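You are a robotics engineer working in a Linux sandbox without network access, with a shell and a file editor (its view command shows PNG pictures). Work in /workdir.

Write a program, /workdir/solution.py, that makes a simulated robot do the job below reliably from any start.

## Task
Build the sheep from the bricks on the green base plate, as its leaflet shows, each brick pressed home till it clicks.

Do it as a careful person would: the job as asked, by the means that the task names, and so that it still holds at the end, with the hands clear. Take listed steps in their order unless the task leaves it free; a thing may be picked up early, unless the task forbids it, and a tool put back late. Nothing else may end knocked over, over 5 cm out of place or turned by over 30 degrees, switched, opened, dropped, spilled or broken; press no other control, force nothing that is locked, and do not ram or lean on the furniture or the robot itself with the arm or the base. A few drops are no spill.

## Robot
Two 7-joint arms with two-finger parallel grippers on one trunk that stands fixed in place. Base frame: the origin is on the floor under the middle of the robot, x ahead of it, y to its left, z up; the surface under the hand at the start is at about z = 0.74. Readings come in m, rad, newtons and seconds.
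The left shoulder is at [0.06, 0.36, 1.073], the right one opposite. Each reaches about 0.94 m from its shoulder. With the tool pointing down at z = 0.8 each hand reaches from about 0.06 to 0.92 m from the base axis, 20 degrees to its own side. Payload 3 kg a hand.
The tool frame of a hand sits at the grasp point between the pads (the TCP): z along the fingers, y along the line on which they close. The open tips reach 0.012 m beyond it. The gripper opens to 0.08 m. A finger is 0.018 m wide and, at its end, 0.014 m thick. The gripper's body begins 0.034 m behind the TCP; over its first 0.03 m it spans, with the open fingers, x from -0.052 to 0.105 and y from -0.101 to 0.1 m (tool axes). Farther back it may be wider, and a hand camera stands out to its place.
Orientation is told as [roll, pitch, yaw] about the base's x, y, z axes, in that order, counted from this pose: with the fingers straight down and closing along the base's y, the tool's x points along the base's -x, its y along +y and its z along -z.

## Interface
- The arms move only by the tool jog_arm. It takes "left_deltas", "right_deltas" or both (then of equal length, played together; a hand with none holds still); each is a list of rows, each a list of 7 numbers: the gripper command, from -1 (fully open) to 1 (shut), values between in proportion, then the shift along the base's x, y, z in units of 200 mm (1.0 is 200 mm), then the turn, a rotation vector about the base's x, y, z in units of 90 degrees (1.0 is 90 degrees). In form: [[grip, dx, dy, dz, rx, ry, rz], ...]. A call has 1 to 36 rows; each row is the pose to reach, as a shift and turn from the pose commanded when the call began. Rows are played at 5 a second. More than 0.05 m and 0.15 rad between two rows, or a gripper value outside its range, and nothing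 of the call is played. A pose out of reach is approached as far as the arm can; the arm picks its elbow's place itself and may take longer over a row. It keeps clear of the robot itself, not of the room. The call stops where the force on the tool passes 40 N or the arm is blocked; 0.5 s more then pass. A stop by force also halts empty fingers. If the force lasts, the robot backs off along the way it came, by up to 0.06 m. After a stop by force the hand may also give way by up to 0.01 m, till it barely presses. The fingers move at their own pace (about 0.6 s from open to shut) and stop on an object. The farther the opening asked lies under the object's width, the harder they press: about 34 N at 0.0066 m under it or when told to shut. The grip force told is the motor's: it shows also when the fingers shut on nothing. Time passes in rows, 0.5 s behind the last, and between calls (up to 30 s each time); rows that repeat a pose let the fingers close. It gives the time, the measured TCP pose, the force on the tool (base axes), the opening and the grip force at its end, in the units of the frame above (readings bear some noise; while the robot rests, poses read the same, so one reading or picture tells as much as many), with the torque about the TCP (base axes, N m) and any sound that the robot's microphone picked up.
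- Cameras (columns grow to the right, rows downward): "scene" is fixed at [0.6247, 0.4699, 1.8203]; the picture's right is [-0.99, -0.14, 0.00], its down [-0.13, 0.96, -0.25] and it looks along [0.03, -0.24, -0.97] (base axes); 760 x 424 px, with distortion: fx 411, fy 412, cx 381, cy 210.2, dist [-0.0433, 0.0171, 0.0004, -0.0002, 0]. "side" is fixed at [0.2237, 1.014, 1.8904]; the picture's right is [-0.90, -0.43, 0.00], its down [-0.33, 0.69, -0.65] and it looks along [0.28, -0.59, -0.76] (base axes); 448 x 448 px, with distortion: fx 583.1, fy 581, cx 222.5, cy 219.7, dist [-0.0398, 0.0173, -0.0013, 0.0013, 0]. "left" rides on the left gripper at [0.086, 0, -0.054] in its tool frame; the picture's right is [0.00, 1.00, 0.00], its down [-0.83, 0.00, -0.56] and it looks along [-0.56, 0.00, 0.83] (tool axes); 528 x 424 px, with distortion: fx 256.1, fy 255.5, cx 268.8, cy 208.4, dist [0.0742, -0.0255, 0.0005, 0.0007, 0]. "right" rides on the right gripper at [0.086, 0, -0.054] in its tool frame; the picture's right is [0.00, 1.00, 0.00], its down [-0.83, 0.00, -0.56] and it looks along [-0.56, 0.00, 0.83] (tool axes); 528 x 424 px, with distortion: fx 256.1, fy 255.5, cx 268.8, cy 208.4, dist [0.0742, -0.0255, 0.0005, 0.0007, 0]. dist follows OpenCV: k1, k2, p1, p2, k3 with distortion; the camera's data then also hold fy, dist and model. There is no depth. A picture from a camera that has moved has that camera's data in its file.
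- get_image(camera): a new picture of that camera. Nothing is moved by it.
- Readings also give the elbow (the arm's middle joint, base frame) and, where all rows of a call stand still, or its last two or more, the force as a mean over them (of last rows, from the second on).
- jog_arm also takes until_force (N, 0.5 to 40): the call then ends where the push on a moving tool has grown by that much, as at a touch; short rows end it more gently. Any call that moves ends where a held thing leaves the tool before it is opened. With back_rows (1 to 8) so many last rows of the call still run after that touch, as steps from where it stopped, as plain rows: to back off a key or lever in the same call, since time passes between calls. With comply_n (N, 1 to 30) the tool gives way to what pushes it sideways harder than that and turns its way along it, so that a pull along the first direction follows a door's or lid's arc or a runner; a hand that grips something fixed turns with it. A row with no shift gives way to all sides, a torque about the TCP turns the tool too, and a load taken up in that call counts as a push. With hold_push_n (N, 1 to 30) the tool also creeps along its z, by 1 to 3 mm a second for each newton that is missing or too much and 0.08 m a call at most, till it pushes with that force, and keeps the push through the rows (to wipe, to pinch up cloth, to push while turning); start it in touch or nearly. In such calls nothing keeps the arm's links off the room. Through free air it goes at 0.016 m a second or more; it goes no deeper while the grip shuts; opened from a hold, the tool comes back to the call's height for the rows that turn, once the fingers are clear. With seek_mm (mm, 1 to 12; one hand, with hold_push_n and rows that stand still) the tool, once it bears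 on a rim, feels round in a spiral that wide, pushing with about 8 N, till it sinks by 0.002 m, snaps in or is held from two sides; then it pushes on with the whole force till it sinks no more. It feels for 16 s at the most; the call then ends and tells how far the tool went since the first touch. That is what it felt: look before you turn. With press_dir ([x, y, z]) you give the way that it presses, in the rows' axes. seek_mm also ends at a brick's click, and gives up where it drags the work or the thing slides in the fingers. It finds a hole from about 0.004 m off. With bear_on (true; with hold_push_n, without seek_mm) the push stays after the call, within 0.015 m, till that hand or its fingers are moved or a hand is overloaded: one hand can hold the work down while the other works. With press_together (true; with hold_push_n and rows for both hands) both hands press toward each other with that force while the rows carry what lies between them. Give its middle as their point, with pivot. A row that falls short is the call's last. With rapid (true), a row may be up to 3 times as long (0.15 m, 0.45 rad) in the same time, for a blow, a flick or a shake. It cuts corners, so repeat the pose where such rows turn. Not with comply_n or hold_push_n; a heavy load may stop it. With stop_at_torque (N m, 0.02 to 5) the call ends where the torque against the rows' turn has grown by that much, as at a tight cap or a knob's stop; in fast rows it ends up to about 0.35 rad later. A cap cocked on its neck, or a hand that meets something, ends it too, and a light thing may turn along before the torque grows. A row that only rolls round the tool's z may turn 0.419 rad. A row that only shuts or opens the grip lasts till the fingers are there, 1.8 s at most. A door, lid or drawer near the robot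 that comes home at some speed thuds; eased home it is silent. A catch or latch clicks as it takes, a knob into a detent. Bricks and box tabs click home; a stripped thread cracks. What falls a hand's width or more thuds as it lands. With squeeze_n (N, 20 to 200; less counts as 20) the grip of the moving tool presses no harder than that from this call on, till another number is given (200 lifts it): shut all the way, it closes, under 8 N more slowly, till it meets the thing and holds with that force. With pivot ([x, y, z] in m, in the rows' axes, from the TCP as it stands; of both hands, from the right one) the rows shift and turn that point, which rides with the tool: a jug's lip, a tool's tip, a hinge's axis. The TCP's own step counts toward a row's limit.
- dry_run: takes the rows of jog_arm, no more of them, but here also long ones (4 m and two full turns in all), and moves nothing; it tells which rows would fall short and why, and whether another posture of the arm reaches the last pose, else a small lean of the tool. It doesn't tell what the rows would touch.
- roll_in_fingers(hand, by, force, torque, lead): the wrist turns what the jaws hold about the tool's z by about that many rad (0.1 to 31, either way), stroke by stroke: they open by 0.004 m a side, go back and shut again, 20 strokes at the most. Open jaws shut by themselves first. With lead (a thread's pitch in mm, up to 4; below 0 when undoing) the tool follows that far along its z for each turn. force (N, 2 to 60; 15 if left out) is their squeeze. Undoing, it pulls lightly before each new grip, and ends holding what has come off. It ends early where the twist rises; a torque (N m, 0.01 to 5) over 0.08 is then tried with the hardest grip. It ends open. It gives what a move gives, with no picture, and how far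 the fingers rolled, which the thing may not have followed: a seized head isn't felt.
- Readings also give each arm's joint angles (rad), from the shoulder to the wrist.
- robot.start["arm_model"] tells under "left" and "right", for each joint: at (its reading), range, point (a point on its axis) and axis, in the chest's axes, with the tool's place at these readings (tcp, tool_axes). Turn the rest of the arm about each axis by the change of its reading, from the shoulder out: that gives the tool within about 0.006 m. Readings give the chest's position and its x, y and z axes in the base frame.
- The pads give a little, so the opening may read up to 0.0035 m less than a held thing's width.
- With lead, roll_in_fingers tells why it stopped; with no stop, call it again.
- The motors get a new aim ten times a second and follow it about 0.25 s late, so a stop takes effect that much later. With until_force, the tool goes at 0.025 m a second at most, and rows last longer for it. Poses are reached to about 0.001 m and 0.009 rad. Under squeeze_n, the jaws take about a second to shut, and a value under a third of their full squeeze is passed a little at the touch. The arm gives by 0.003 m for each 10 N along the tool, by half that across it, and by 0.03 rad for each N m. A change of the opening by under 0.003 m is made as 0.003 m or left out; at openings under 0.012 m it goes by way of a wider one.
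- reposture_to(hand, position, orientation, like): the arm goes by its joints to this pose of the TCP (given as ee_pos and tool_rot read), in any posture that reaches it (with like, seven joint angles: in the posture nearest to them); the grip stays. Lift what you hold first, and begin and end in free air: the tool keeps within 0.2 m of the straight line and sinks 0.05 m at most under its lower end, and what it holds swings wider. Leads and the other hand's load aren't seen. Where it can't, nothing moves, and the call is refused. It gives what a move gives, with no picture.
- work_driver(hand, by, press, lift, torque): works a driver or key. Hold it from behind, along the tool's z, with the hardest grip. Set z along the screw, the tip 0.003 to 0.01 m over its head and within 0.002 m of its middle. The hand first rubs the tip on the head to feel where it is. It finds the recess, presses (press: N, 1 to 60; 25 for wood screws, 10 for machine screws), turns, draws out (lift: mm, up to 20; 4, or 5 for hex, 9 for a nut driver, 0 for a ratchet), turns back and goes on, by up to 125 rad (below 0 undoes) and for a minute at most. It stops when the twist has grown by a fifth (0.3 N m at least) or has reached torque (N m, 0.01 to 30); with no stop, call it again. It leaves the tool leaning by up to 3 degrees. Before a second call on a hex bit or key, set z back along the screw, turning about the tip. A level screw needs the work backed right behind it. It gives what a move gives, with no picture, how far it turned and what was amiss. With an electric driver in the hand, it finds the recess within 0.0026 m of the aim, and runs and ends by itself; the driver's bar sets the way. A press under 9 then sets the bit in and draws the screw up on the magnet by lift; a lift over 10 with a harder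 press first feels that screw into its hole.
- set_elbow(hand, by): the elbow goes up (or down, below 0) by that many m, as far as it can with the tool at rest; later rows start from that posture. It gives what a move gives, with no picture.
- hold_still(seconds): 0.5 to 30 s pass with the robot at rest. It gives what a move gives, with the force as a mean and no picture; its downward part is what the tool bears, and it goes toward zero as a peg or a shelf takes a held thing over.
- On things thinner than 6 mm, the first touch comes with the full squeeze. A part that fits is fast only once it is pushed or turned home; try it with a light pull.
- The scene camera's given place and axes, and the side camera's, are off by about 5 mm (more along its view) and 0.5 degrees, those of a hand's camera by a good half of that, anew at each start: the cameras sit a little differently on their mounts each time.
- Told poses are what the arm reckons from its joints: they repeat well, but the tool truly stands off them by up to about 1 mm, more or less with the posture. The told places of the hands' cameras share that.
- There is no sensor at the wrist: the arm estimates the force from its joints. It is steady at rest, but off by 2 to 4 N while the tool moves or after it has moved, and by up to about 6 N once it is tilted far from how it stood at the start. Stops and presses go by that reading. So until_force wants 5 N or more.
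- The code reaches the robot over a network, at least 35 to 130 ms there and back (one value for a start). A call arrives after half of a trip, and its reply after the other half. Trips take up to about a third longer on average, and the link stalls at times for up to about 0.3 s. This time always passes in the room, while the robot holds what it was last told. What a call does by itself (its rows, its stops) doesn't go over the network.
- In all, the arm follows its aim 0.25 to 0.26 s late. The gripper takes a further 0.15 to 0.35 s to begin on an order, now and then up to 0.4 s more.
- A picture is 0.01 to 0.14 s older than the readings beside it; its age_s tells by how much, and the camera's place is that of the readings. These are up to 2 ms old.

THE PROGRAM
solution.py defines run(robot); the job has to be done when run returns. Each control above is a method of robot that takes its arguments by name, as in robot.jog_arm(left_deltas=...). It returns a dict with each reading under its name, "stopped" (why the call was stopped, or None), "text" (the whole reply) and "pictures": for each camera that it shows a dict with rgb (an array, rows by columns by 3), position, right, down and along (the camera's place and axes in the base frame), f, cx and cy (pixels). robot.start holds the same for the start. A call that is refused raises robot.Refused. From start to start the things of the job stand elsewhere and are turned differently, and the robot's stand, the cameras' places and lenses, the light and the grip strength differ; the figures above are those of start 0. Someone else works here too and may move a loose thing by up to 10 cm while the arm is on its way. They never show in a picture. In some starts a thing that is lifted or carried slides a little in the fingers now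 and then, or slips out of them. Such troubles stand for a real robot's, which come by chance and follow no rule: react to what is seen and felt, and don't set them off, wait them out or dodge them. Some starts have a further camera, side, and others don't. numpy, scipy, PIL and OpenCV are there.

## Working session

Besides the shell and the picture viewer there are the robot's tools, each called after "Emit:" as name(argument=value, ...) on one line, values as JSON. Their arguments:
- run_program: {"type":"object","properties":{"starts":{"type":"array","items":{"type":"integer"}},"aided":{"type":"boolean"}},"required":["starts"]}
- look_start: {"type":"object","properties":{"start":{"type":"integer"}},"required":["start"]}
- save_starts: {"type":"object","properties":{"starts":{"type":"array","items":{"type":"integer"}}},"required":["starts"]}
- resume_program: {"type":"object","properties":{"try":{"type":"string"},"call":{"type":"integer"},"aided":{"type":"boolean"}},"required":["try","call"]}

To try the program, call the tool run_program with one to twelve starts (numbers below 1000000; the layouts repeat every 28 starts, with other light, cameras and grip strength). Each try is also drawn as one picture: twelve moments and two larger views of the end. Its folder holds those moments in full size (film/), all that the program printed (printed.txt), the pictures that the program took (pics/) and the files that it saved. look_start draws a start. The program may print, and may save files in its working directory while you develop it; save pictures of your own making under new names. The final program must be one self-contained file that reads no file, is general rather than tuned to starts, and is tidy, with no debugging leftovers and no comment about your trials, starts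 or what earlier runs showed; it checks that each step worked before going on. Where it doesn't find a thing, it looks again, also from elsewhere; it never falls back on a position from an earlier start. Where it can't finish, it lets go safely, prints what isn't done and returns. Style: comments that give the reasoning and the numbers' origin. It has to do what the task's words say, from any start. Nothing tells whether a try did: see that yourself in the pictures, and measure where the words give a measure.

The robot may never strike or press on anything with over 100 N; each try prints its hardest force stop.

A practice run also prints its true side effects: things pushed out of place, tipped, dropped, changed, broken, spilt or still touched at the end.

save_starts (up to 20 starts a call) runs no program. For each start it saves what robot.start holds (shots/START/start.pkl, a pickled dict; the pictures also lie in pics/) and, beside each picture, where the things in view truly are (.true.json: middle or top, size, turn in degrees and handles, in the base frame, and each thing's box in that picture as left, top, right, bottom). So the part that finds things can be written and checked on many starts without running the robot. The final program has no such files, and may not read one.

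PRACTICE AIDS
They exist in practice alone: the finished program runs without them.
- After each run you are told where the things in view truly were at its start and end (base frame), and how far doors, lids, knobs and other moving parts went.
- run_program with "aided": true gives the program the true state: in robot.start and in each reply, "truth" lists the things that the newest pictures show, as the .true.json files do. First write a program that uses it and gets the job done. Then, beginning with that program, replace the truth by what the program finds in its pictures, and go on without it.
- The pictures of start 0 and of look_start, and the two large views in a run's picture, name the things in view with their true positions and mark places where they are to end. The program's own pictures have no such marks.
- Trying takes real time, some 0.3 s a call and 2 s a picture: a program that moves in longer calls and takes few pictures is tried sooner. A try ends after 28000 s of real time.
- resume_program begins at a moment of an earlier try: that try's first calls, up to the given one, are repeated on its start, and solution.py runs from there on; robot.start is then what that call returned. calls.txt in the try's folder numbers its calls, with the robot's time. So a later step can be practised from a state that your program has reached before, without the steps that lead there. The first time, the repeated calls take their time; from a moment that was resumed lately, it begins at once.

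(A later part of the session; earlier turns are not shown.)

```bash
cd /workdir && cat src/a_geom.py src/b_view.py
```

```text
import contextlib
import functools
import itertools
import re

import cv2
import numpy as np
from scipy.spatial import ConvexHull
from scipy.spatial.transform import Rotation

# ----------------------------------------------------------------------------
# Frames (4 x 4 matrices; metres and radians throughout)
# ----------------------------------------------------------------------------


def frame(xyz=(0, 0, 0), turn=(0, 0, 0)):
    """A frame from its origin and a rotation vector."""
    t = np.eye(4)
    t[:3, :3] = cv2.Rodrigues(np.array(turn, float))[0]
    t[:3, 3] = xyz
    return t


def flat(x, y, z, yaw):
    return frame((x, y, z), (0, 0, yaw))


def inverse(t):
    r = np.eye(4)
    r[:3, :3] = t[:3, :3].T
    r[:3, 3] = -t[:3, :3].T @ t[:3, 3]
    return r


def apply(t, points):
    return np.asarray(points) @ t[:3, :3].T + t[:3, 3]


def rotvec(t):
    return Rotation.from_matrix(t[:3, :3]).as_rotvec()


def yaw_of(t):
    return np.arctan2(t[1, 0], t[0, 0])


def wrap(angle, period=2 * np.pi):
    return (angle + period / 2) % period - period / 2


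def raised(t, height):
    return frame((0, 0, height)) @ t


def box(x, y, z):
    """Corners of a box from its (low, high) extents."""
    return np.array(list(itertools.product(x, y, z)), float)


class Solid:
    """A convex body: its corners and the planes that bound it."""

    def __init__(self, corners, planes=None):
        self.corners = np.asarray(corners, float)
        if planes is None:
            planes = np.unique(ConvexHull(self.corners).equations.round(7), axis=0)
        self.planes = planes

    def moved(self, t):
        return Solid(apply(t, self.corners), self.planes @ inverse(t))

    def surface(self, spacing):
        """Points spread over its faces."""
        axes = [np.linspace(low, high, int((high - low) / spacing) + 2)
                for low, high in zip(self.corners.min(axis=0), self.corners.max(axis=0))]
        grid = np.stack(np.meshgrid(*axes), axis=-1).reshape(-1, 3)
        outside = (grid @ self.planes[:, :3].T + self.planes[:, 3]).max(axis=1)
        return np.vstack([self.corners, grid[np.abs(outside) < spacing / 3]])

    def lift_needed(self, points, margin):
        """How far the points must rise to pass over the body, grown by margin."""
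        low, high = self.corners.min(axis=0) - margin, self.corners.max(axis=0) + margin
        points = points[(points < high).all(axis=1) & (points[:, :2] > low[:2]).all(axis=1)]
        planes = self.planes[self.planes[:, 2] > -0.01]
        within = margin - points @ planes[:, :3].T - planes[:, 3]
        return (within / np.maximum(planes[:, 2], 1e-6)).min(axis=1).max(initial=0.0)

    def hides(self, points, eye, margin):
        """Which points the body, grown by margin, hides from the eye."""
        out = points @ self.planes[:, :3].T + self.planes[:, 3] - margin
        rate = (eye - points) @ self.planes[:, :3].T
        cross = -out / np.where(np.abs(rate) < 1e-12, 1e-12, rate)
        enter = np.where(rate < 0, cross, 0).max(axis=1)
        leave = np.where(rate >= 0, cross, 1).min(axis=1)
        return np.maximum(enter, 0) < leave


# ----------------------------------------------------------------------------
# The bricks
# ----------------------------------------------------------------------------

TABLE = 0.74          # the height of its top
PITCH = 0.016         # from stud to stud
LAYER = 0.0064        # a plate's height; a brick has three
PLAY = 0.00027        # a bevelled wall shows this far inside the stud grid
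STUD_HEIGHT = 0.004
STUD_RADIUS = 0.0047
HOLE_RADIUS = 0.00285
SLOPE_LIP = 0.007     # the upright strip at the foot of a slope


class Model:
    """Bodies, studs and the edges a camera can see, in a frame of their own.

    Each row of edges is one sample: its point, its tangent, and 1 if the edge is
    known to be darker on its inner side, as the rim of a stud's hole is.
    """

    def __init__(self, solids, studs, edges):
        self.solids, self.studs, self.edges = solids, studs, edges

    def moved(self, t):
        edges = np.c_[apply(t, self.edges[:, :3]), self.edges[:, 3:6] @ t[:3, :3].T, self.edges[:, 6]]
        return Model([s.moved(t) for s in self.solids], apply(t, self.studs), edges)

    def __add__(self, other):
        return Model(self.solids + other.solids, np.vstack([self.studs, other.studs]),
                     np.vstack([self.edges, other.edges]))

    def seen_edges(self, eye, blockers=()):
        """The edge samples in sight of the eye; blockers are other solids."""
        edges = self.edges
        for solids, margin in ((self.solids, -0.00015), (blockers, 0.0005)):
            for solid in solids:
                edges = edges[~solid.hides(edges[:, :3], eye, margin)]
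        # A stud hides a point if the line of sight passes it below its top.
        sight = eye - edges[:, :3]
        if len(self.studs) and len(edges) and sight[:, 2].min() > 0:
            run = sight[:, None, :2] / sight[:, None, 2:]
            away = self.studs[None] - edges[:, None, :3]
            rise = (away[..., :2] * run).sum(-1) / np.maximum((run ** 2).sum(-1), 1e-9)
            top = away[..., 2] + STUD_HEIGHT
            rise = np.clip(rise, np.maximum(away[..., 2], 0), top)
            miss = np.linalg.norm(away[..., :2] - run * rise[..., None], axis=-1)
            edges = edges[~((miss < STUD_RADIUS + 0.0003) & (top > 0.0005)).any(axis=1)]
        return edges


def line_samples(a, b, dark=False):
    """A sample each millimetre, sparing the corners, where edges meet."""
    a, b = np.array(a, float), np.array(b, float)
    length = np.linalg.norm(b - a)
    along = np.arange(0.001, length - 0.0008, 0.001)[:, None]
    way = (b - a) / length
    return np.c_[a + along * way, np.tile([*way, dark], (len(along), 1))]


def circle_samples(middle, radius, count, dark=False):
    angle = (np.arange(count) + 0.5) * 2 * np.pi / count
    cos, sin, zero = np.cos(angle), np.sin(angle), np.zeros(count)
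    return np.c_[middle + radius * np.c_[cos, sin, zero], -sin, cos, zero, zero + dark]


class Shape:
    """A kind of brick. Its frame sits in the middle of its underside, x along
    its length; a slope falls toward +x."""

    def __init__(self, long, wide, layers, form="box"):
        self.form, self.height = form, layers * LAYER
        self.half = np.array([long, wide]) * PITCH / 2 - PLAY
        # The turn after which the shape looks the same again.
        self.period = 2 * np.pi / (1 if form == "slope" else 4 if long == wide else 2)
        (hx, hy), h = self.half, self.height
        columns = (np.arange(long) - (long - 1) / 2) * PITCH
        rows = (np.arange(wide) - (wide - 1) / 2) * PITCH
        if form == "round":
            edges = [circle_samples((0, 0, z), hx, 96) for z in (0, h)]
            corners = np.vstack([circle_samples((0, 0, z), hx, 24)[:, :3] for z in (0, h)])
        else:
            side = [(-hx, 0), (hx, 0), (hx, h), (-hx, h)]
            if form == "slope":
                side[2:3] = [(hx, SLOPE_LIP), (0, h)]
                columns = columns[:1]
            corners = [(x, y, z) for x, z in side for y in (-hy, hy)]
            edges = [line_samples((x, -hy, z), (x, hy, z)) for x, z in side]
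            for (x0, z0), (x1, z1) in zip(side, side[1:] + side[:1]):
                edges += [line_samples((x0, y, z0), (x1, y, z1)) for y in (-hy, hy)]
        studs = np.array([(x, y, h) for x in columns for y in rows])
        edges += [circle_samples(s + (0, 0, STUD_HEIGHT), HOLE_RADIUS, 16, True) for s in studs]
        self.model = Model([Solid(corners)], studs, np.vstack(edges))
        ring = np.vstack([circle_samples((0, 0, z), STUD_RADIUS, 8)[:, :3]
                          for z in (0, STUD_HEIGHT)])
        self.outlines = [self.model.solids[0].corners] + [s + ring for s in studs]
        self.hull = Solid(np.vstack(self.outlines))


BASE = Shape(10, 6, 1)
SHAPES = {
    "2x2 brick": Shape(2, 2, 3), "2x3 brick": Shape(3, 2, 3), "2x4 brick": Shape(4, 2, 3),
    "1x2 brick": Shape(2, 1, 3), "slope": Shape(2, 2, 3, "slope"),
    "round brick": Shape(2, 2, 3, "round"), "2x2 plate": Shape(2, 2, 1),
    "2x4 plate": Shape(4, 2, 1), "2x6 plate": Shape(6, 2, 1), "1x4 plate": Shape(4, 1, 1),
}


class Step:
    """One brick of the leaflet and its seat in the base plate's frame. Where it
    goes in beside another, aside is the way that leads off that one."""

    def __init__(self, colour, shape, x, y, layer, quarter_turns=0, aside=(0, 0)):
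        self.kind, self.shape = (colour, shape), SHAPES[shape]
        self.name, self.aside = f"{colour} {shape}", np.array([*aside, 0.0])
        self.seat = flat(x * PITCH, y * PITCH, (1 + layer) * LAYER, quarter_turns * np.pi / 2)

    def studs_under(self, studs):
        """Those of the studs that this brick sits on."""
        local = np.abs(apply(inverse(self.seat), studs))
        return studs[(local < [*self.shape.half, 0.001]).all(axis=1)]


# The leaflet's steps 2 to 10, in its order (step 1 is the base plate). A brick's
# middle is counted in studs from the plate's middle, x toward the sheep's head,
# and its underside in plate heights above the plate.
SHEEP = [
    Step("black", "2x2 brick", -2, 0, 0),                      # 2: hind legs
    Step("black", "2x2 brick", 2, 0, 0),                       #    forelegs
    Step("white", "2x6 plate", 0, 0, 3),                       # 3: belly
    Step("white", "2x4 brick", -2, 0, 4),                      # 4: lower body
    Step("white", "2x4 brick", 2, 0, 4, aside=(1, 0)),
    Step("white", "slope", -3, 0, 7, 2),                       # 5: rump
    Step("white", "2x4 brick", 0, 0, 7, aside=(1, 0)),         #    upper body
    Step("white", "2x2 brick", 3, 0, 7, aside=(1, 0)),
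    Step("white", "2x4 plate", 0, 0, 10),                      # 6: back
    Step("red", "2x2 plate", 3, 0, 10, aside=(1, 0)),          #    collar
    Step("black", "2x3 brick", 3.5, 0, 11),                    # 7: head
    Step("black", "1x4 plate", 2.5, 0, 14, 1),                 # 8: ears
    Step("black", "slope", 4, 0, 14, aside=(1, 0)),            #    face
    Step("white", "1x2 brick", 2.5, 0, 15, 1, aside=(-1, 0)),  # 9: tuft
    Step("yellow", "round brick", -4, -2, 0, aside=(0, -1)),   # 10: by the rump
]
KINDS = sorted({step.kind for step in SHEEP})
# BUILT[n] is the base plate with the first n bricks on it.
BUILT = list(itertools.accumulate((step.shape.model.moved(step.seat) for step in SHEEP),
                                  initial=BASE.model))


# ----------------------------------------------------------------------------
# The hand (tool axes: z along the fingers, y across the jaws, the camera at +x)
# ----------------------------------------------------------------------------

TIP = 0.012           # the fingertips reach this far beyond the tool's origin
FULL_OPENING = 0.08
# The gripper's body, the camera, the box opposite it, and the wrist.
HAND_BODY = np.vstack([Solid(box(*extents)).surface(0.01) for extents in (
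    ((-0.025, 0.025), (-0.101, 0.101), (-0.115, -0.034)),
    ((0.025, 0.105), (-0.017, 0.017), (-0.095, -0.054)),
    ((-0.052, -0.025), (-0.017, 0.017), (-0.095, -0.054)),
    ((-0.06, 0.06), (-0.06, 0.06), (-0.25, -0.115)))])


def finger_solids(opening):
    """Each finger as its pad and the shank that flares out above it."""
    solids = []
    for side in (-1, 1):
        y = side * (opening / 2 + np.array([0, 0.0145, 0.006, 0.011, 0.027]))
        solids.append(Solid(box((-0.009, 0.009), y[:2], (-0.007, TIP))))
        solids.append(Solid(np.vstack([box((-0.009, 0.009), (y[2], y[1]), (-0.006,)),
                                       box((-0.011, 0.011), y[3:], (-0.022, -0.04))])))
    return solids


@functools.lru_cache(maxsize=64)
def hand_points(opening):
    """Points all over the hand, to test it against what stands on the table."""
    return np.vstack([HAND_BODY, *(finger.surface(0.005) for finger in finger_solids(opening))])


def pad_edges(opening):
    """The outline of the dark rubber pads as the hand's camera sees it, run round
    anticlockwise. The sizes are measured on the gripper."""
    half, top, end = 0.009, -0.006, 0.0089
    edges = []
    for side in (-1, 1):
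        inner, back, side_back = side * (opening / 2 + np.array([0.002, 0.0085, 0.0094]))
        for a, b in (((half, inner, end), (half, side_back, end)),
                     ((half, side_back, end), (half, side_back, top)),
                     ((half, back, top), (-half, back, top)),
                     ((-half, back, top), (-half, inner, top))):
            edges.append(line_samples(*(a, b)[::-side], dark=True))
    return np.vstack(edges)


# ----------------------------------------------------------------------------
# Pictures, and fitting models to their edges
# ----------------------------------------------------------------------------


class View:
    """A picture with its camera's frame (x right, y down, z along the view)."""

    def __init__(self, picture, tool, mount, opening):
        self.tool, self.camera = tool, tool @ mount
        self.fingers = [solid.moved(tool) for solid in finger_solids(opening)]
        self.carried = []
        self.focal = np.array([picture["f"], picture.get("fy", picture["f"])])
        self.centre = np.array([picture["cx"], picture["cy"]])
        self.dist = np.array(picture.get("dist", np.zeros(5)), float)
        self.image = cv2.GaussianBlur(np.asarray(picture["rgb"], np.float32), (0, 0), 0.7)
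        self.size = np.array(self.image.shape[1::-1])

    @property
    def eye(self):
        return self.camera[:3, 3]

    def pixels(self, local):
        """Pixels of points given in the camera's frame (OpenCV's lens model)."""
        depth = np.maximum(local[..., 2], 1e-3)
        x, y = local[..., 0] / depth, local[..., 1] / depth
        k1, k2, p1, p2, k3 = self.dist
        # The polynomial folds back far outside the picture, so it is capped there.
        r2 = np.minimum(x * x + y * y, 2.0)
        radial = 1 + r2 * (k1 + r2 * (k2 + r2 * k3))
        bent = np.stack([x * radial + 2 * p1 * x * y + p2 * (r2 + 2 * x * x),
                         y * radial + 2 * p2 * x * y + p1 * (r2 + 2 * y * y)], axis=-1)
        return bent * self.focal + self.centre

    def project(self, points):
        return self.pixels(apply(inverse(self.camera), points))

    def inside(self, pixels, border=3):
        return ((pixels >= border) & (pixels <= self.size - 1 - border)).all(axis=-1)

    def on_level(self, pixels, z):
        """Where the pixels' lines of sight meet the height z."""
        bent = ((np.asarray(pixels, float) - self.centre) / self.focal).reshape(-1, 1, 2)
        plain = cv2.undistortPoints(bent, np.eye(3), self.dist).reshape(-1, 2)
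        rays = np.c_[plain, np.ones(len(plain))] @ self.camera[:3, :3].T
        return self.eye + rays * ((z - self.eye[2]) / np.minimum(rays[:, 2], -1e-3))[:, None]

    def edges_of(self, model, pose, blockers=()):
        """The edge samples of a model at this pose that the picture can show."""
        back = inverse(pose)
        others = [s.moved(back) for s in [*self.fingers, *blockers]]
        edges = model.seen_edges(apply(back, self.eye), others)
        return edges[self.inside(self.project(apply(pose, edges[:, :3])), 6)]

    def across(self, edges, to_camera):
        """Pixels of edge samples, and the directions across the edges there
        (outward on a circle seen from above)."""
        points, tangents = edges[:, :3], edges[:, 3:6]
        at = self.pixels(apply(to_camera, points))
        along = self.pixels(apply(to_camera, points + 1e-4 * tangents)) - at
        along /= np.maximum(np.linalg.norm(along, axis=1, keepdims=True), 1e-9)
        return at, np.c_[-along[:, 1], along[:, 0]]

    def contrast(self, at, normals, dark, reach):
        """Offsets across each edge (pixels) and the colour's slope at them."""
        offsets = np.arange(-reach - 0.5, reach + 0.6, 0.5)
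        spots = at[:, None] + normals[:, None] * offsets[:, None]
        sideways = 0.8 * np.c_[normals[:, 1], -normals[:, 0]][:, None]
        colour = sum(cv2.remap(self.image, (spots + k * sideways).astype(np.float32), None,
                               cv2.INTER_CUBIC, borderMode=cv2.BORDER_REPLICATE)
                     for k in (-1, 0, 1)) / 3
        return offsets[1:-1], steepness(colour[:, 2:] - colour[:, :-2], dark[:, None])


FAINT_EDGE = 5.0  # grey levels a pixel: some five times what the grain gives
GOOD_FIT = 0.42   # the share of a model's edges that must be found; the right thing gives 0.5 to 0.8


def steepness(change, dark):
    """The size of a change of colour. Where the inner side is known to be dark,
    only a rise counts; that tells a hole's rim from the stud's outer edge."""
    fits = (dark == 0) | (change.sum(axis=-1) > 0)
    return np.linalg.norm(change, axis=-1) * fits


def sureness(slope):
    return slope ** 2 / (slope ** 2 + FAINT_EDGE ** 2)


def edge_offsets(view, at, normals, dark, reach):
    """For each sample the offset to the clearest edge nearby, and how sure that is."""
    offsets, slope = view.contrast(at, normals, dark, np.ceil(reach) + 0.5)
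    left, mid, right = slope[:, :-2], slope[:, 1:-1], slope[:, 2:]
    peak = (mid >= left) & (mid > right)
    bend = np.minimum(left - 2 * mid + right, -1e-6)
    where = offsets[1:-1] + np.clip(0.25 * (left - right) / bend, -0.25, 0.25)
    merit = peak * np.sqrt(mid) * sureness(mid) * np.exp(-(where / reach) ** 2)
    best = np.arange(len(at)), merit.argmax(axis=1)
    return where[best], (peak * sureness(mid))[best]


def fit_edges(terms, spread):
    """Find the parameters that lay model edges on the edges of pictures.

    terms holds (view, edges, function from the parameters to the model's frame
    in the camera's). The parameters start at 0, and spread tells how far each
    is expected to stray from there. Gives them and the share of edge found.
    """
    spread = np.array(spread, float)
    x = np.zeros(len(spread))
    terms = [term for term in terms if len(term[1])]
    if not terms:
        return x, 0.0
    for reach in (2, 1.5, 1, 1):
        rows, misses, weights = [], [], []
        for view, edges, to_camera in terms:
            now = to_camera(x)
            at, normals = view.across(edges, now)
            offset, sure = edge_offsets(view, at, normals, edges[:, 6], reach)
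            row = np.zeros((len(at), len(x)))
            for k, nudge in enumerate(np.eye(len(x)) * 1e-5):
                nudged = to_camera(x + nudge)
                if not np.array_equal(nudged, now):
                    shift = view.pixels(apply(nudged, edges[:, :3])) - at
                    row[:, k] = (shift * normals).sum(axis=1) / 1e-5
            rows.append(row)
            misses.append(offset)
            weights.append(sure)
        rows, misses, weights = np.vstack(rows), np.hstack(misses), np.hstack(weights)
        change = np.zeros(len(x))
        for _ in range(6):
            # Cauchy weights shed samples that caught a wrong edge. A sample counts
            # as good to one pixel only, since its neighbours share its error.
            w = weights / (1 + ((misses - rows @ change) / (0.4 * reach)) ** 2)
            change = np.linalg.solve(rows.T @ (rows * w[:, None]) + np.diag(spread ** -2),
                                     rows.T @ (w * misses) - x / spread ** 2)
        x += change
    return x, float(np.mean(weights * np.exp(-((misses - rows @ change) / 0.7) ** 2)))


def best_pose(view, edges, poses):
    """Of many poses of a model, the one whose edges meet the most contrast."""
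    if len(edges) == 0:
        return poses[len(poses) // 2]
    edges = edges[np.random.default_rng(0).permutation(len(edges))[:400]]
    points = edges[:, :3]
    to_camera = inverse(view.camera) @ np.array(poses)
    _, normals = view.across(edges, to_camera[len(poses) // 2])
    at = view.pixels(points @ to_camera[:, :3, :3].transpose(0, 2, 1) + to_camera[:, None, :3, 3])
    ahead, behind = (cv2.remap(view.image, (at + k * normals).astype(np.float32), None,
                               cv2.INTER_LINEAR, borderMode=cv2.BORDER_REPLICATE)
                     for k in (0.7, -0.7))
    slope = steepness(ahead - behind, edges[:, 6]) / 1.4
    return poses[(slope / (slope + 2 * FAINT_EDGE)).mean(axis=1).argmax()]


def steps_within(limit, step):
    count = int(round(limit / step))
    return np.arange(-count, count + 1) * step


def slid(pose, x, y, yaw):
    """A pose shifted over the table and turned about its own origin."""
    moved = frame(turn=(0, 0, yaw)) @ pose
    moved[:3, 3] = pose[:3, 3] + (x, y, 0)
    return moved


def fit_on_table(view, model, pose, shift=0.003, turn=0.05, blockers=()):
    """Refine the pose of a thing that lies on the table; gives it and its quality."""
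    pixel = np.linalg.norm(view.eye - pose[:3, 3]) / view.focal[0]
    size = np.linalg.norm(model.edges[:, :2], axis=1).max()
    grid = steps_within(shift, max(pixel, shift / 8))
    turned = [slid(pose, 0, 0, yaw) for yaw in steps_within(turn, max(pixel / size, turn / 6))]
    shifts = np.zeros((len(grid) ** 2, 4, 4))
    shifts[:, :2, 3] = list(itertools.product(grid, grid))
    pose = best_pose(view, view.edges_of(model, pose, blockers),
                     (np.array(turned)[:, None] + shifts).reshape(-1, 4, 4))
    back = inverse(view.camera)
    x, quality = fit_edges([(view, view.edges_of(model, pose, blockers),
                             lambda x: back @ slid(pose, *x))], (0.005, 0.005, 0.2))
    return slid(pose, *x), quality


def fit_in_space(view, model, pose, spread, blockers=()):
    """Refine a pose in all six ways; spread holds three shifts and three turns."""
    seen = inverse(view.camera) @ pose
    x, quality = fit_edges([(view, view.edges_of(model, pose, blockers),
                             lambda x: seen @ frame(x[:3], x[3:]))], spread)
    return pose @ frame(x[:3], x[3:]), quality


def told_camera(picture):
    u, _, vt = np.linalg.svd(np.array([picture[k] for k in ("right", "down", "along")]).T)
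    camera = np.eye(4)
    camera[:3, :3], camera[:3, 3] = u @ vt, picture["position"]
    return camera


def fit_mount(view, opening):
    """Where the camera truly sits on the hand, from where it sees the pads.

    Its told place is off by some 3 mm and 0.3 degrees. The pads fix it best right
    between the jaws, which is where it matters. Gives the mount and its quality.
    """
    edges, grid = pad_edges(opening), steps_within(0.011, 0.0008)
    shifts = np.tile(np.eye(4), (len(grid) ** 3, 1, 1))
    shifts[:, :3, 3] = list(itertools.product(grid, grid, grid))
    seen = inverse(view.camera) @ best_pose(view, edges, view.tool @ shifts)
    x, quality = fit_edges([(view, edges, lambda x: frame(x[:3], x[3:]) @ seen)],
                           [0.003] * 6)
    return inverse(frame(x[:3], x[3:]) @ seen), quality


def level_mount(view, opening, plate):
    """A better mount from the pads and the bare base plate together. The plate is
    wide and lies at a known height, so it tells the distance that the pads can't."""
    seen, lying = inverse(view.camera) @ view.tool, inverse(view.tool)
    x, _ = fit_edges([(view, pad_edges(opening), lambda x: seen @ frame(x[:3], x[3:6])),
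                      (view, view.edges_of(BASE.model, plate),
                       lambda x: seen @ frame(x[:3], x[3:6]) @ lying @ slid(plate, *x[6:]))],
                     [0.003] * 6 + [0.005, 0.005, 0.1])
    return inverse(seen @ frame(x[:3], x[3:6]))
```

```bash
cd /workdir && cat src/c_hand.py src/d_find.py
```

```text
# ----------------------------------------------------------------------------
# Moving a hand. Its pose is (x, y, z, yaw, tilt): the jaws always stay level,
# and a tilt above 0 swings the camera up, so that it looks more steeply down.
# ----------------------------------------------------------------------------

UP = np.array([0, 0, 1.0, 0, 0])
JAW_ROOM = 0.008  # the jaws open this much wider than a brick


class Snag(Exception):
    """Something went otherwise than planned, so the step must be begun afresh."""


def tool_frame(pose):
    return flat(*pose[:4]) @ frame(turn=(0, pose[4], 0)) @ np.diag([-1.0, 1, -1, 1])


def pose_of(tool):
    yaw = np.arctan2(-tool[0, 1], tool[1, 1])
    forward = tool[0, 2] * np.cos(yaw) + tool[1, 2] * np.sin(yaw)
    return np.array([*tool[:3, 3], yaw, np.arctan2(-forward, -tool[2, 2])])


def pose_bringing(held, target):
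    """The hand's pose that brings a brick, held thus in the tool's frame, to the target."""
    pose = pose_of(target @ inverse(held))
    pose[:3] += target[:3, 3] - (tool_frame(pose) @ held)[:3, 3]
    return pose


def jaw_width(shape, held):
    """The width of a brick between the jaws, as held in the tool's frame."""
    return 2 * shape.half[np.abs(held[1, :2]).argmax()]


def between(start, goal, count):
    """Even steps from start to goal, without the start."""
    return np.linspace(start, goal, int(np.ceil(max(count, 1))) + 1)[1:]


class Hand:
    """One arm with its gripper and camera. While it holds a brick, load is that
    brick's step and held its pose in the tool's frame."""

    def __init__(self, robot, side):
        self.robot, self.side = robot, side
        model = robot.start["arm_model"][side]
        self.shoulder = np.add(model["point"][0], robot.start["chest position"])
        # The last joint turns 164 degrees either way from this yaw (counted from
        # the direction in which the arm points).
        self.middle_yaw = np.mean(model["range"][6])
        self.sounds, self.load, self.held = [], None, None
        self.note(robot.start)
        self.aim, self.commanded, self.asked_opening = self.pose, self.tool, self.opening
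        self.mount = inverse(self.tool) @ told_camera(robot.start["pictures"][side])
        self.calibrated = False

    def note(self, reply):
        turn = Rotation.from_euler("xyz", reply[f"{self.side}_tool_rot"]).as_rotvec()
        self.tool = frame(reply[f"{self.side}_ee_pos"], turn) @ tool_frame(np.zeros(5))
        self.pose = self.unwound(pose_of(self.tool))
        self.opening = reply[f"{self.side}_opening"]
        self.upper_arm_roll = reply[f"{self.side}_joint angles"][2]
        self.force = np.array(reply[f"{self.side}_contact_force"])
        self.sounds += re.findall("click|pop", str(reply.get("heard", "")))

    def polar(self, pose):
        """A pose as (radius, bearing, z, twist, tilt) about the shoulder; the twist
        tells how far the wrist stands from the middle of its range."""
        x, y = pose[:2] - self.shoulder[:2]
        bearing = np.arctan2(y, x)
        return np.array([np.hypot(x, y), bearing, pose[2],
                         wrap(pose[3] - bearing - self.middle_yaw), pose[4]])

    def from_polar(self, polar):
        radius, bearing, z, twist, tilt = polar
        x, y = self.shoulder[:2] + radius * np.array([np.cos(bearing), np.sin(bearing)])
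        return np.array([x, y, z, bearing + self.middle_yaw + twist, tilt])

    def unwound(self, pose):
        """The same pose with its yaw counted as the wrist must turn to get there."""
        return self.from_polar(self.polar(pose))

    def reaches(self, pose, spare=0.0):
        """Whether the arm can take a pose. By its model the wrist's joint lies 0.207 m
        behind the tool and 0.088 m aside, and gets 0.2 to 0.719 m from the shoulder."""
        axis = tool_frame(pose)[:3, 2]
        back = self.shoulder - (pose[:3] - 0.207 * axis)
        aside = back - axis * (back @ axis)
        stretch = np.linalg.norm(back - 0.088 * aside / np.linalg.norm(aside))
        return 0.215 + spare < stretch < 0.712 - spare and abs(self.polar(pose)[3]) < 2.6 - 5 * spare

    def play(self, poses, **options):
        """Run through poses and come to rest at the last; raises Snag if stopped."""
        grip = float(np.clip(1 - 2 * self.asked_opening / FULL_OPENING, -1, 1))
        # 16 rows turn by less than half a turn, so their rotation vectors never wrap.
        for first in range(0, len(poses), 16):
            part, back = poses[first:first + 16], inverse(self.commanded)
            # The interface counts in units of 0.2 m and 90 degrees.
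            rows = [[grip, *(pose[:3] - self.commanded[:3, 3]) / 0.2,
                     *rotvec(tool_frame(pose) @ back) / (np.pi / 2)] for pose in [*part, part[-1]]]
            reply = self.robot.jog_arm(**{f"{self.side}_deltas": rows}, **options)
            self.note(reply)
            trouble = reply["stopped"] or next((key for key in reply if "out of reach" in key), None)
            self.aim = self.pose if trouble else part[-1]
            self.commanded = self.tool if trouble else tool_frame(self.aim)
            if trouble:
                raise Snag(f"the {self.side} arm stopped: {trouble}")

    def sweep(self, poses):
        """Run through poses in free air. Left to itself the arm lets its elbow wander
        round, and in the end jams its shoulder; so the elbow is set upright on the way."""
        for first in range(0, len(poses), 16):
            self.play(poses[first:first + 16])
            if abs(self.upper_arm_roll) > 0.4:
                self.note(self.robot.set_elbow(hand=self.side, by=0.2))

    def move(self, goal, stride=0.04, **options):
        """Go straight to a pose."""
        way = self.unwound(goal) - self.aim
        count = max(np.linalg.norm(way[:3]) / stride, np.linalg.norm(way[3:]) / 0.12)
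        self.play(between(self.aim, self.aim + way, count), **options)

    def creep(self, goal, **options):
        """A short, exact move. Friction holds the arm up to 0.6 mm off its aim, and
        by much the same while it keeps going one way, so that is allowed for."""
        self.move(self.unwound(goal) + self.aim - self.pose, 0.004, **options)

    def set_opening(self, opening):
        self.asked_opening = opening
        self.play([self.aim] * 3)

    def lower(self, goal):
        """Go down to a pose, or till something is touched."""
        with contextlib.suppress(Snag):
            self.creep(goal, until_force=12)

    def release(self):
        """Open the jaws just enough to come off the brick."""
        self.load = None
        self.set_opening(min(self.opening + JAW_ROOM, FULL_OPENING))

    def look(self):
        picture = self.robot.get_image(camera=self.side)["pictures"][self.side]
        if not self.calibrated and self.opening > FULL_OPENING - 0.002:
            mount, quality = fit_mount(View(picture, self.tool, self.mount, self.opening), self.opening)
            if quality > 0.6:
                self.mount, self.calibrated = mount, True
        view = View(picture, self.tool, self.mount, self.opening)
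        if self.load:
            view.carried = [self.load.shape.hull.moved(self.tool @ self.held)]
        return view

    def check_grip(self):
        """The pads give by about 1 mm; jaws that have shut farther have lost their brick."""
        if self.opening < jaw_width(self.load.shape, self.held) - 0.004:
            raise Snag(f"the {self.load.name} has slipped")

    def points(self):
        """Points all over the hand and what it holds, in the tool's frame."""
        points = hand_points(round(max(self.opening, self.asked_opening), 3))
        if self.load:
            points = np.vstack([points, apply(self.held, self.load.shape.hull.surface(0.006))])
        return points


# ----------------------------------------------------------------------------
# Finding bricks in a picture
# ----------------------------------------------------------------------------


def silhouette(view, bodies, grow=0):
    """The pixels that convex bodies cover, each given by its corners."""
    mask = np.zeros(view.image.shape[:2], np.uint8)
    for corners in bodies:
        local = apply(inverse(view.camera), corners)
        if local[:, 2].min() > 0.005:
            ring = cv2.convexHull(np.clip(view.pixels(local), -2000, 2000).astype(np.float32))
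            cv2.fillConvexPoly(mask, np.round(ring * 16).astype(np.int32), 1, shift=4)
    return grown(mask, grow)


def grown(mask, by):
    kernel = cv2.getStructuringElement(cv2.MORPH_ELLIPSE, (2 * abs(by) + 1,) * 2)
    return (cv2.dilate if by > 0 else cv2.erode)(mask.astype(np.uint8), kernel) > 0


class Colours:
    """A picture's pixels sorted by colour.

    Light and colour cast change from picture to picture, so each pixel is held
    against the table round it, in logarithms: its lightness, blue against red, and
    green against both. A shadow changes the first alone. On the blue-grey table,
    white and black read about -0.3 in blue, wood -0.8, red and yellow -1.5. In green,
    red reads -0.55, yellow +0.35 and the base plate +0.7.
    """

    def __init__(self, view, hidden, likely_table):
        red, green, blue = np.log(cv2.GaussianBlur(view.image, (0, 0), 0.7) + 6).transpose(2, 0, 1)
        shades = np.dstack([(red + green + blue) / 3, blue - red, green - (red + blue) / 2])
        sample = likely_table & ~hidden
        usual = np.median(shades[sample if sample.sum() > 2000 else ~hidden], axis=0)
        coarse, shown = shades[::4, ::4], ~hidden[::4, ::4]
        table = usual
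        for _ in range(3):
            off = coarse - table
            near = shown & (np.hypot(off[..., 1], off[..., 2]) < 0.12) & (np.abs(off[..., 0]) < 0.5)
            weight = near.astype(np.float32)
            total = cv2.GaussianBlur(coarse * weight[..., None], (0, 0), 8) + 0.01 * usual
            table = total / (cv2.GaussianBlur(weight, (0, 0), 8) + 0.01)[..., None]
        off = shades - cv2.resize(table, tuple(view.size))
        self.light, blue, green = off.transpose(2, 0, 1)
        thing = (np.hypot(blue, green) > 0.16) | (self.light > 0.45) | (self.light < -0.68)
        self.table = ~thing & ~hidden
        thing &= ~hidden
        grey, dark = (blue > -0.6) & (np.abs(green) < 0.3), self.light < -0.55
        self.masks = {"red": thing & (blue < -0.85) & (green < -0.28), "green": thing & (green > 0.3) & (blue > -0.85),
                      "yellow": thing & (blue < -0.95) & (green > 0.08), "black": thing & grey & dark,
                      "white": thing & grey & ~dark & (np.abs(green) < 0.08)}
        self.hidden = hidden

    def bare_share(self, outline):
        """How much of an outline shows bare table."""
        core = grown(outline, -1)
        return (core & self.table).sum() / max(core.sum(), 1)

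    def prevails(self, colour, outline):
        """Whether a brick is of this colour. Glare whitens up to half of a black one."""
        core = grown(outline, -1) & ~self.hidden
        return (core & self.masks[colour]).sum() > (0.62 if colour == "white" else 0.35) * core.sum()


class Brick:
    """A brick as seen lying loose. Its distance tells from how far it was
    seen; it is doubtful once a closer look has failed to show it."""

    def __init__(self, kind, pose, distance=np.inf):
        self.kind, self.shape, self.pose = kind, SHAPES[kind[1]], pose
        self.distance, self.doubtful = distance, False
        self.place, self.hull = pose[:3, 3], self.shape.hull.moved(pose)

    def outline(self, view, grow=0):
        return silhouette(view, [apply(self.pose, body) for body in self.shape.outlines], grow)

    def overlaps(self, other):
        return any((np.abs(apply(inverse(a.pose), b.place)[:2]) < a.shape.half + 0.004).all()
                   for a, b in ((self, other), (other, self)))


def middle_of(blob):
    return np.argwhere(blob).mean(axis=0)[::-1]


def rough_poses(view, shape, merit, middle):
    """Poses of a shape whose outlines gather the most merit from the pixels near
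    the middle of a blob, with that merit. A slope gets one for each quarter turn."""
    start = view.on_level(middle, TABLE + shape.height / 2)[0]
    pixel = np.linalg.norm(start - view.eye) / view.focal[0]
    # Worked at 1.5 mm a pixel at the finest.
    scale = min(1.0, pixel / 0.0015)
    half = int((np.linalg.norm(shape.half) + 0.08) / pixel * scale)
    window = cv2.warpAffine(merit, np.c_[np.eye(2) * scale, half - middle * scale], (2 * half,) * 2)

    def settled(pose):
        """Slide the outline that the shape has at a pose to where it gathers most."""
        corners = (view.project(apply(pose, shape.hull.corners)) - middle) * scale
        low = np.floor(corners.min(axis=0))
        size = np.ceil(corners.max(axis=0) - low).astype(int) + 1
        if size.max() >= 2 * half:
            return -np.inf, pose
        stencil = np.zeros(size[::-1], np.float32)
        ring = cv2.convexHull((corners - low).astype(np.float32))
        cv2.fillConvexPoly(stencil, np.round(ring * 16).astype(np.int32), 1.0, shift=4)
        _, gain, _, at = cv2.minMaxLoc(cv2.matchTemplate(window, stencil, cv2.TM_CCORR))
        before, after = view.on_level(middle + np.array([low, np.subtract(at, half)]) / scale
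                                      + (corners.mean(axis=0) - low) / scale, start[2])
        return gain / scale ** 2, slid(pose, *(after - before)[:2], 0)

    guesses = [settled(flat(*start[:2], TABLE, yaw)) for yaw in np.arange(0, shape.period - 0.01, np.radians(10))]
    sectors = 4 if shape.form == "slope" else 1
    best = [max(guesses[k * len(guesses) // sectors:(k + 1) * len(guesses) // sectors], key=lambda guess: guess[0])
            for k in range(sectors)]
    # Seen from near by, an outline changes as it slides, so it is drawn anew.
    return [settled(settled(pose)[1]) for _, pose in best]


def best_brick(view, colours, blob, family):
    """The brick that best explains a blob, by its outline and by its edges."""
    area, guesses = blob.sum(), []
    for kind in KINDS:
        own = blob & colours.masks[kind[0]]
        if kind[0] in family and own.sum() > 0.15 * area:
            # Glare whitens a black slope and shade blackens a white wall, so the
            # family's other colour counts too. Bare table counts against.
            merit = (0.7 * blob + 0.3 * own - 1.0 * colours.table - 0.05).astype(np.float32)
            guesses += [(gain / area, kind, pose)
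                        for gain, pose in rough_poses(view, SHAPES[kind[1]], merit, middle_of(blob))]
    best, best_score, most = None, 0, max((guess[0] for guess in guesses), default=0)
    for gain, kind, pose in guesses:
        if gain < most - 0.15:
            continue
        shape = SHAPES[kind[1]]
        turn = np.pi / 4 if shape.form == "round" else 0.18
        pose, quality = fit_on_table(view, shape.model, pose, 0.004, turn)
        brick = Brick(kind, pose, np.linalg.norm(pose[:3, 3] - view.eye))
        outline = brick.outline(view)
        bare = colours.bare_share(outline)
        score = quality + (outline & blob).sum() / area - 2 * bare
        brick.quality, brick.score = quality, score  #DEV
        if quality > GOOD_FIT and bare < 0.15 and colours.prevails(kind[0], outline) and score > best_score:
            best, best_score = brick, score
    return best


def stands_free(view, colours, brick, explained):
    """Whether a brick is seen whole, and with nothing round it but the table and other
    bricks. That tells it from one in print, and from a piece of something else."""
    outline = brick.outline(view)
    ring = grown(outline, 7) & ~grown(outline, 3) & ~colours.hidden
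    brick.more = round((ring & ~explained & colours.masks[brick.kind[0]]).sum() / max(ring.sum(), 1), 2)  #DEV
    brick.ring = round((ring & (colours.table | explained)).sum() / max(ring.sum(), 1), 2)  #DEV
    return (view.inside(view.project(brick.hull.corners), 7).all()
            and (outline & colours.hidden).sum() < 0.04 * outline.sum()
            and (ring & colours.table).sum() > 0.4 * ring.sum()
            and (ring & (colours.table | explained)).sum() > 0.88 * ring.sum())


def find_bricks(view, colours, known):
    """The bricks in a picture, leaving out blobs that lie within the known pixels."""
    found = []
    for family in (("red",), ("yellow",), ("black", "white")):
        rest = np.any([colours.masks[colour] for colour in family], axis=0)
        # A blob of several bricks gives them up one by one.
        for _ in range(3):
            count, labels = cv2.connectedComponents(grown(grown(rest, -2), 2).astype(np.uint8))
            rest = np.zeros_like(rest)
            for blob in (labels == k for k in range(1, count)):
                distance = np.linalg.norm(view.on_level(middle_of(blob), TABLE)[0] - view.eye)
                area = (blob & ~known).sum() * (distance / view.focal[0]) ** 2
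                # The smallest brick shows 5 square cm, and a few together 150.
                if distance > 0.7 or not 0.00025 < area < 0.015:
                    continue
                brick = best_brick(view, colours, blob, family)
                if brick:
                    found.append(brick)
                    rest |= blob & ~brick.outline(view, 2)
    explained = np.any([known, *(brick.outline(view, 2) for brick in found)], axis=0)
    return [brick for brick in found if stands_free(view, colours, brick, explained)]


def find_plate(view, colours, model, yaw):
    """The pose of the base plate with what is built on it, or None. Of the two ways
    round that it can be taken, the one nearer to the given yaw is."""
    green = grown(grown(colours.masks["green"], -2), 2)
    merit = (green - 1.0 * colours.table - 0.05).astype(np.float32)
    count, labels = cv2.connectedComponents(grown(green, 12).astype(np.uint8))
    best, best_quality = None, GOOD_FIT
    for blob in (green & (labels == k) for k in range(1, count)):
        for _, pose in rough_poses(view, BASE, merit, middle_of(blob)) if blob.sum() > 800 else ():
            pose = slid(pose, 0, 0, yaw + wrap(yaw_of(pose) - yaw, np.pi) - yaw_of(pose))
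            pose, quality = fit_on_table(view, model, pose, 0.006, 0.1)
            # Its studs also match a row off, so its outline must be right as well.
            corners = apply(pose, BASE.hull.corners)
            outline = silhouette(view, [corners])
            if (quality > best_quality and view.inside(view.project(corners)).all()
                    and colours.bare_share(outline) < 0.04 and (blob & outline).sum() > 0.96 * blob.sum()):
                best, best_quality = pose, quality
    return best
```

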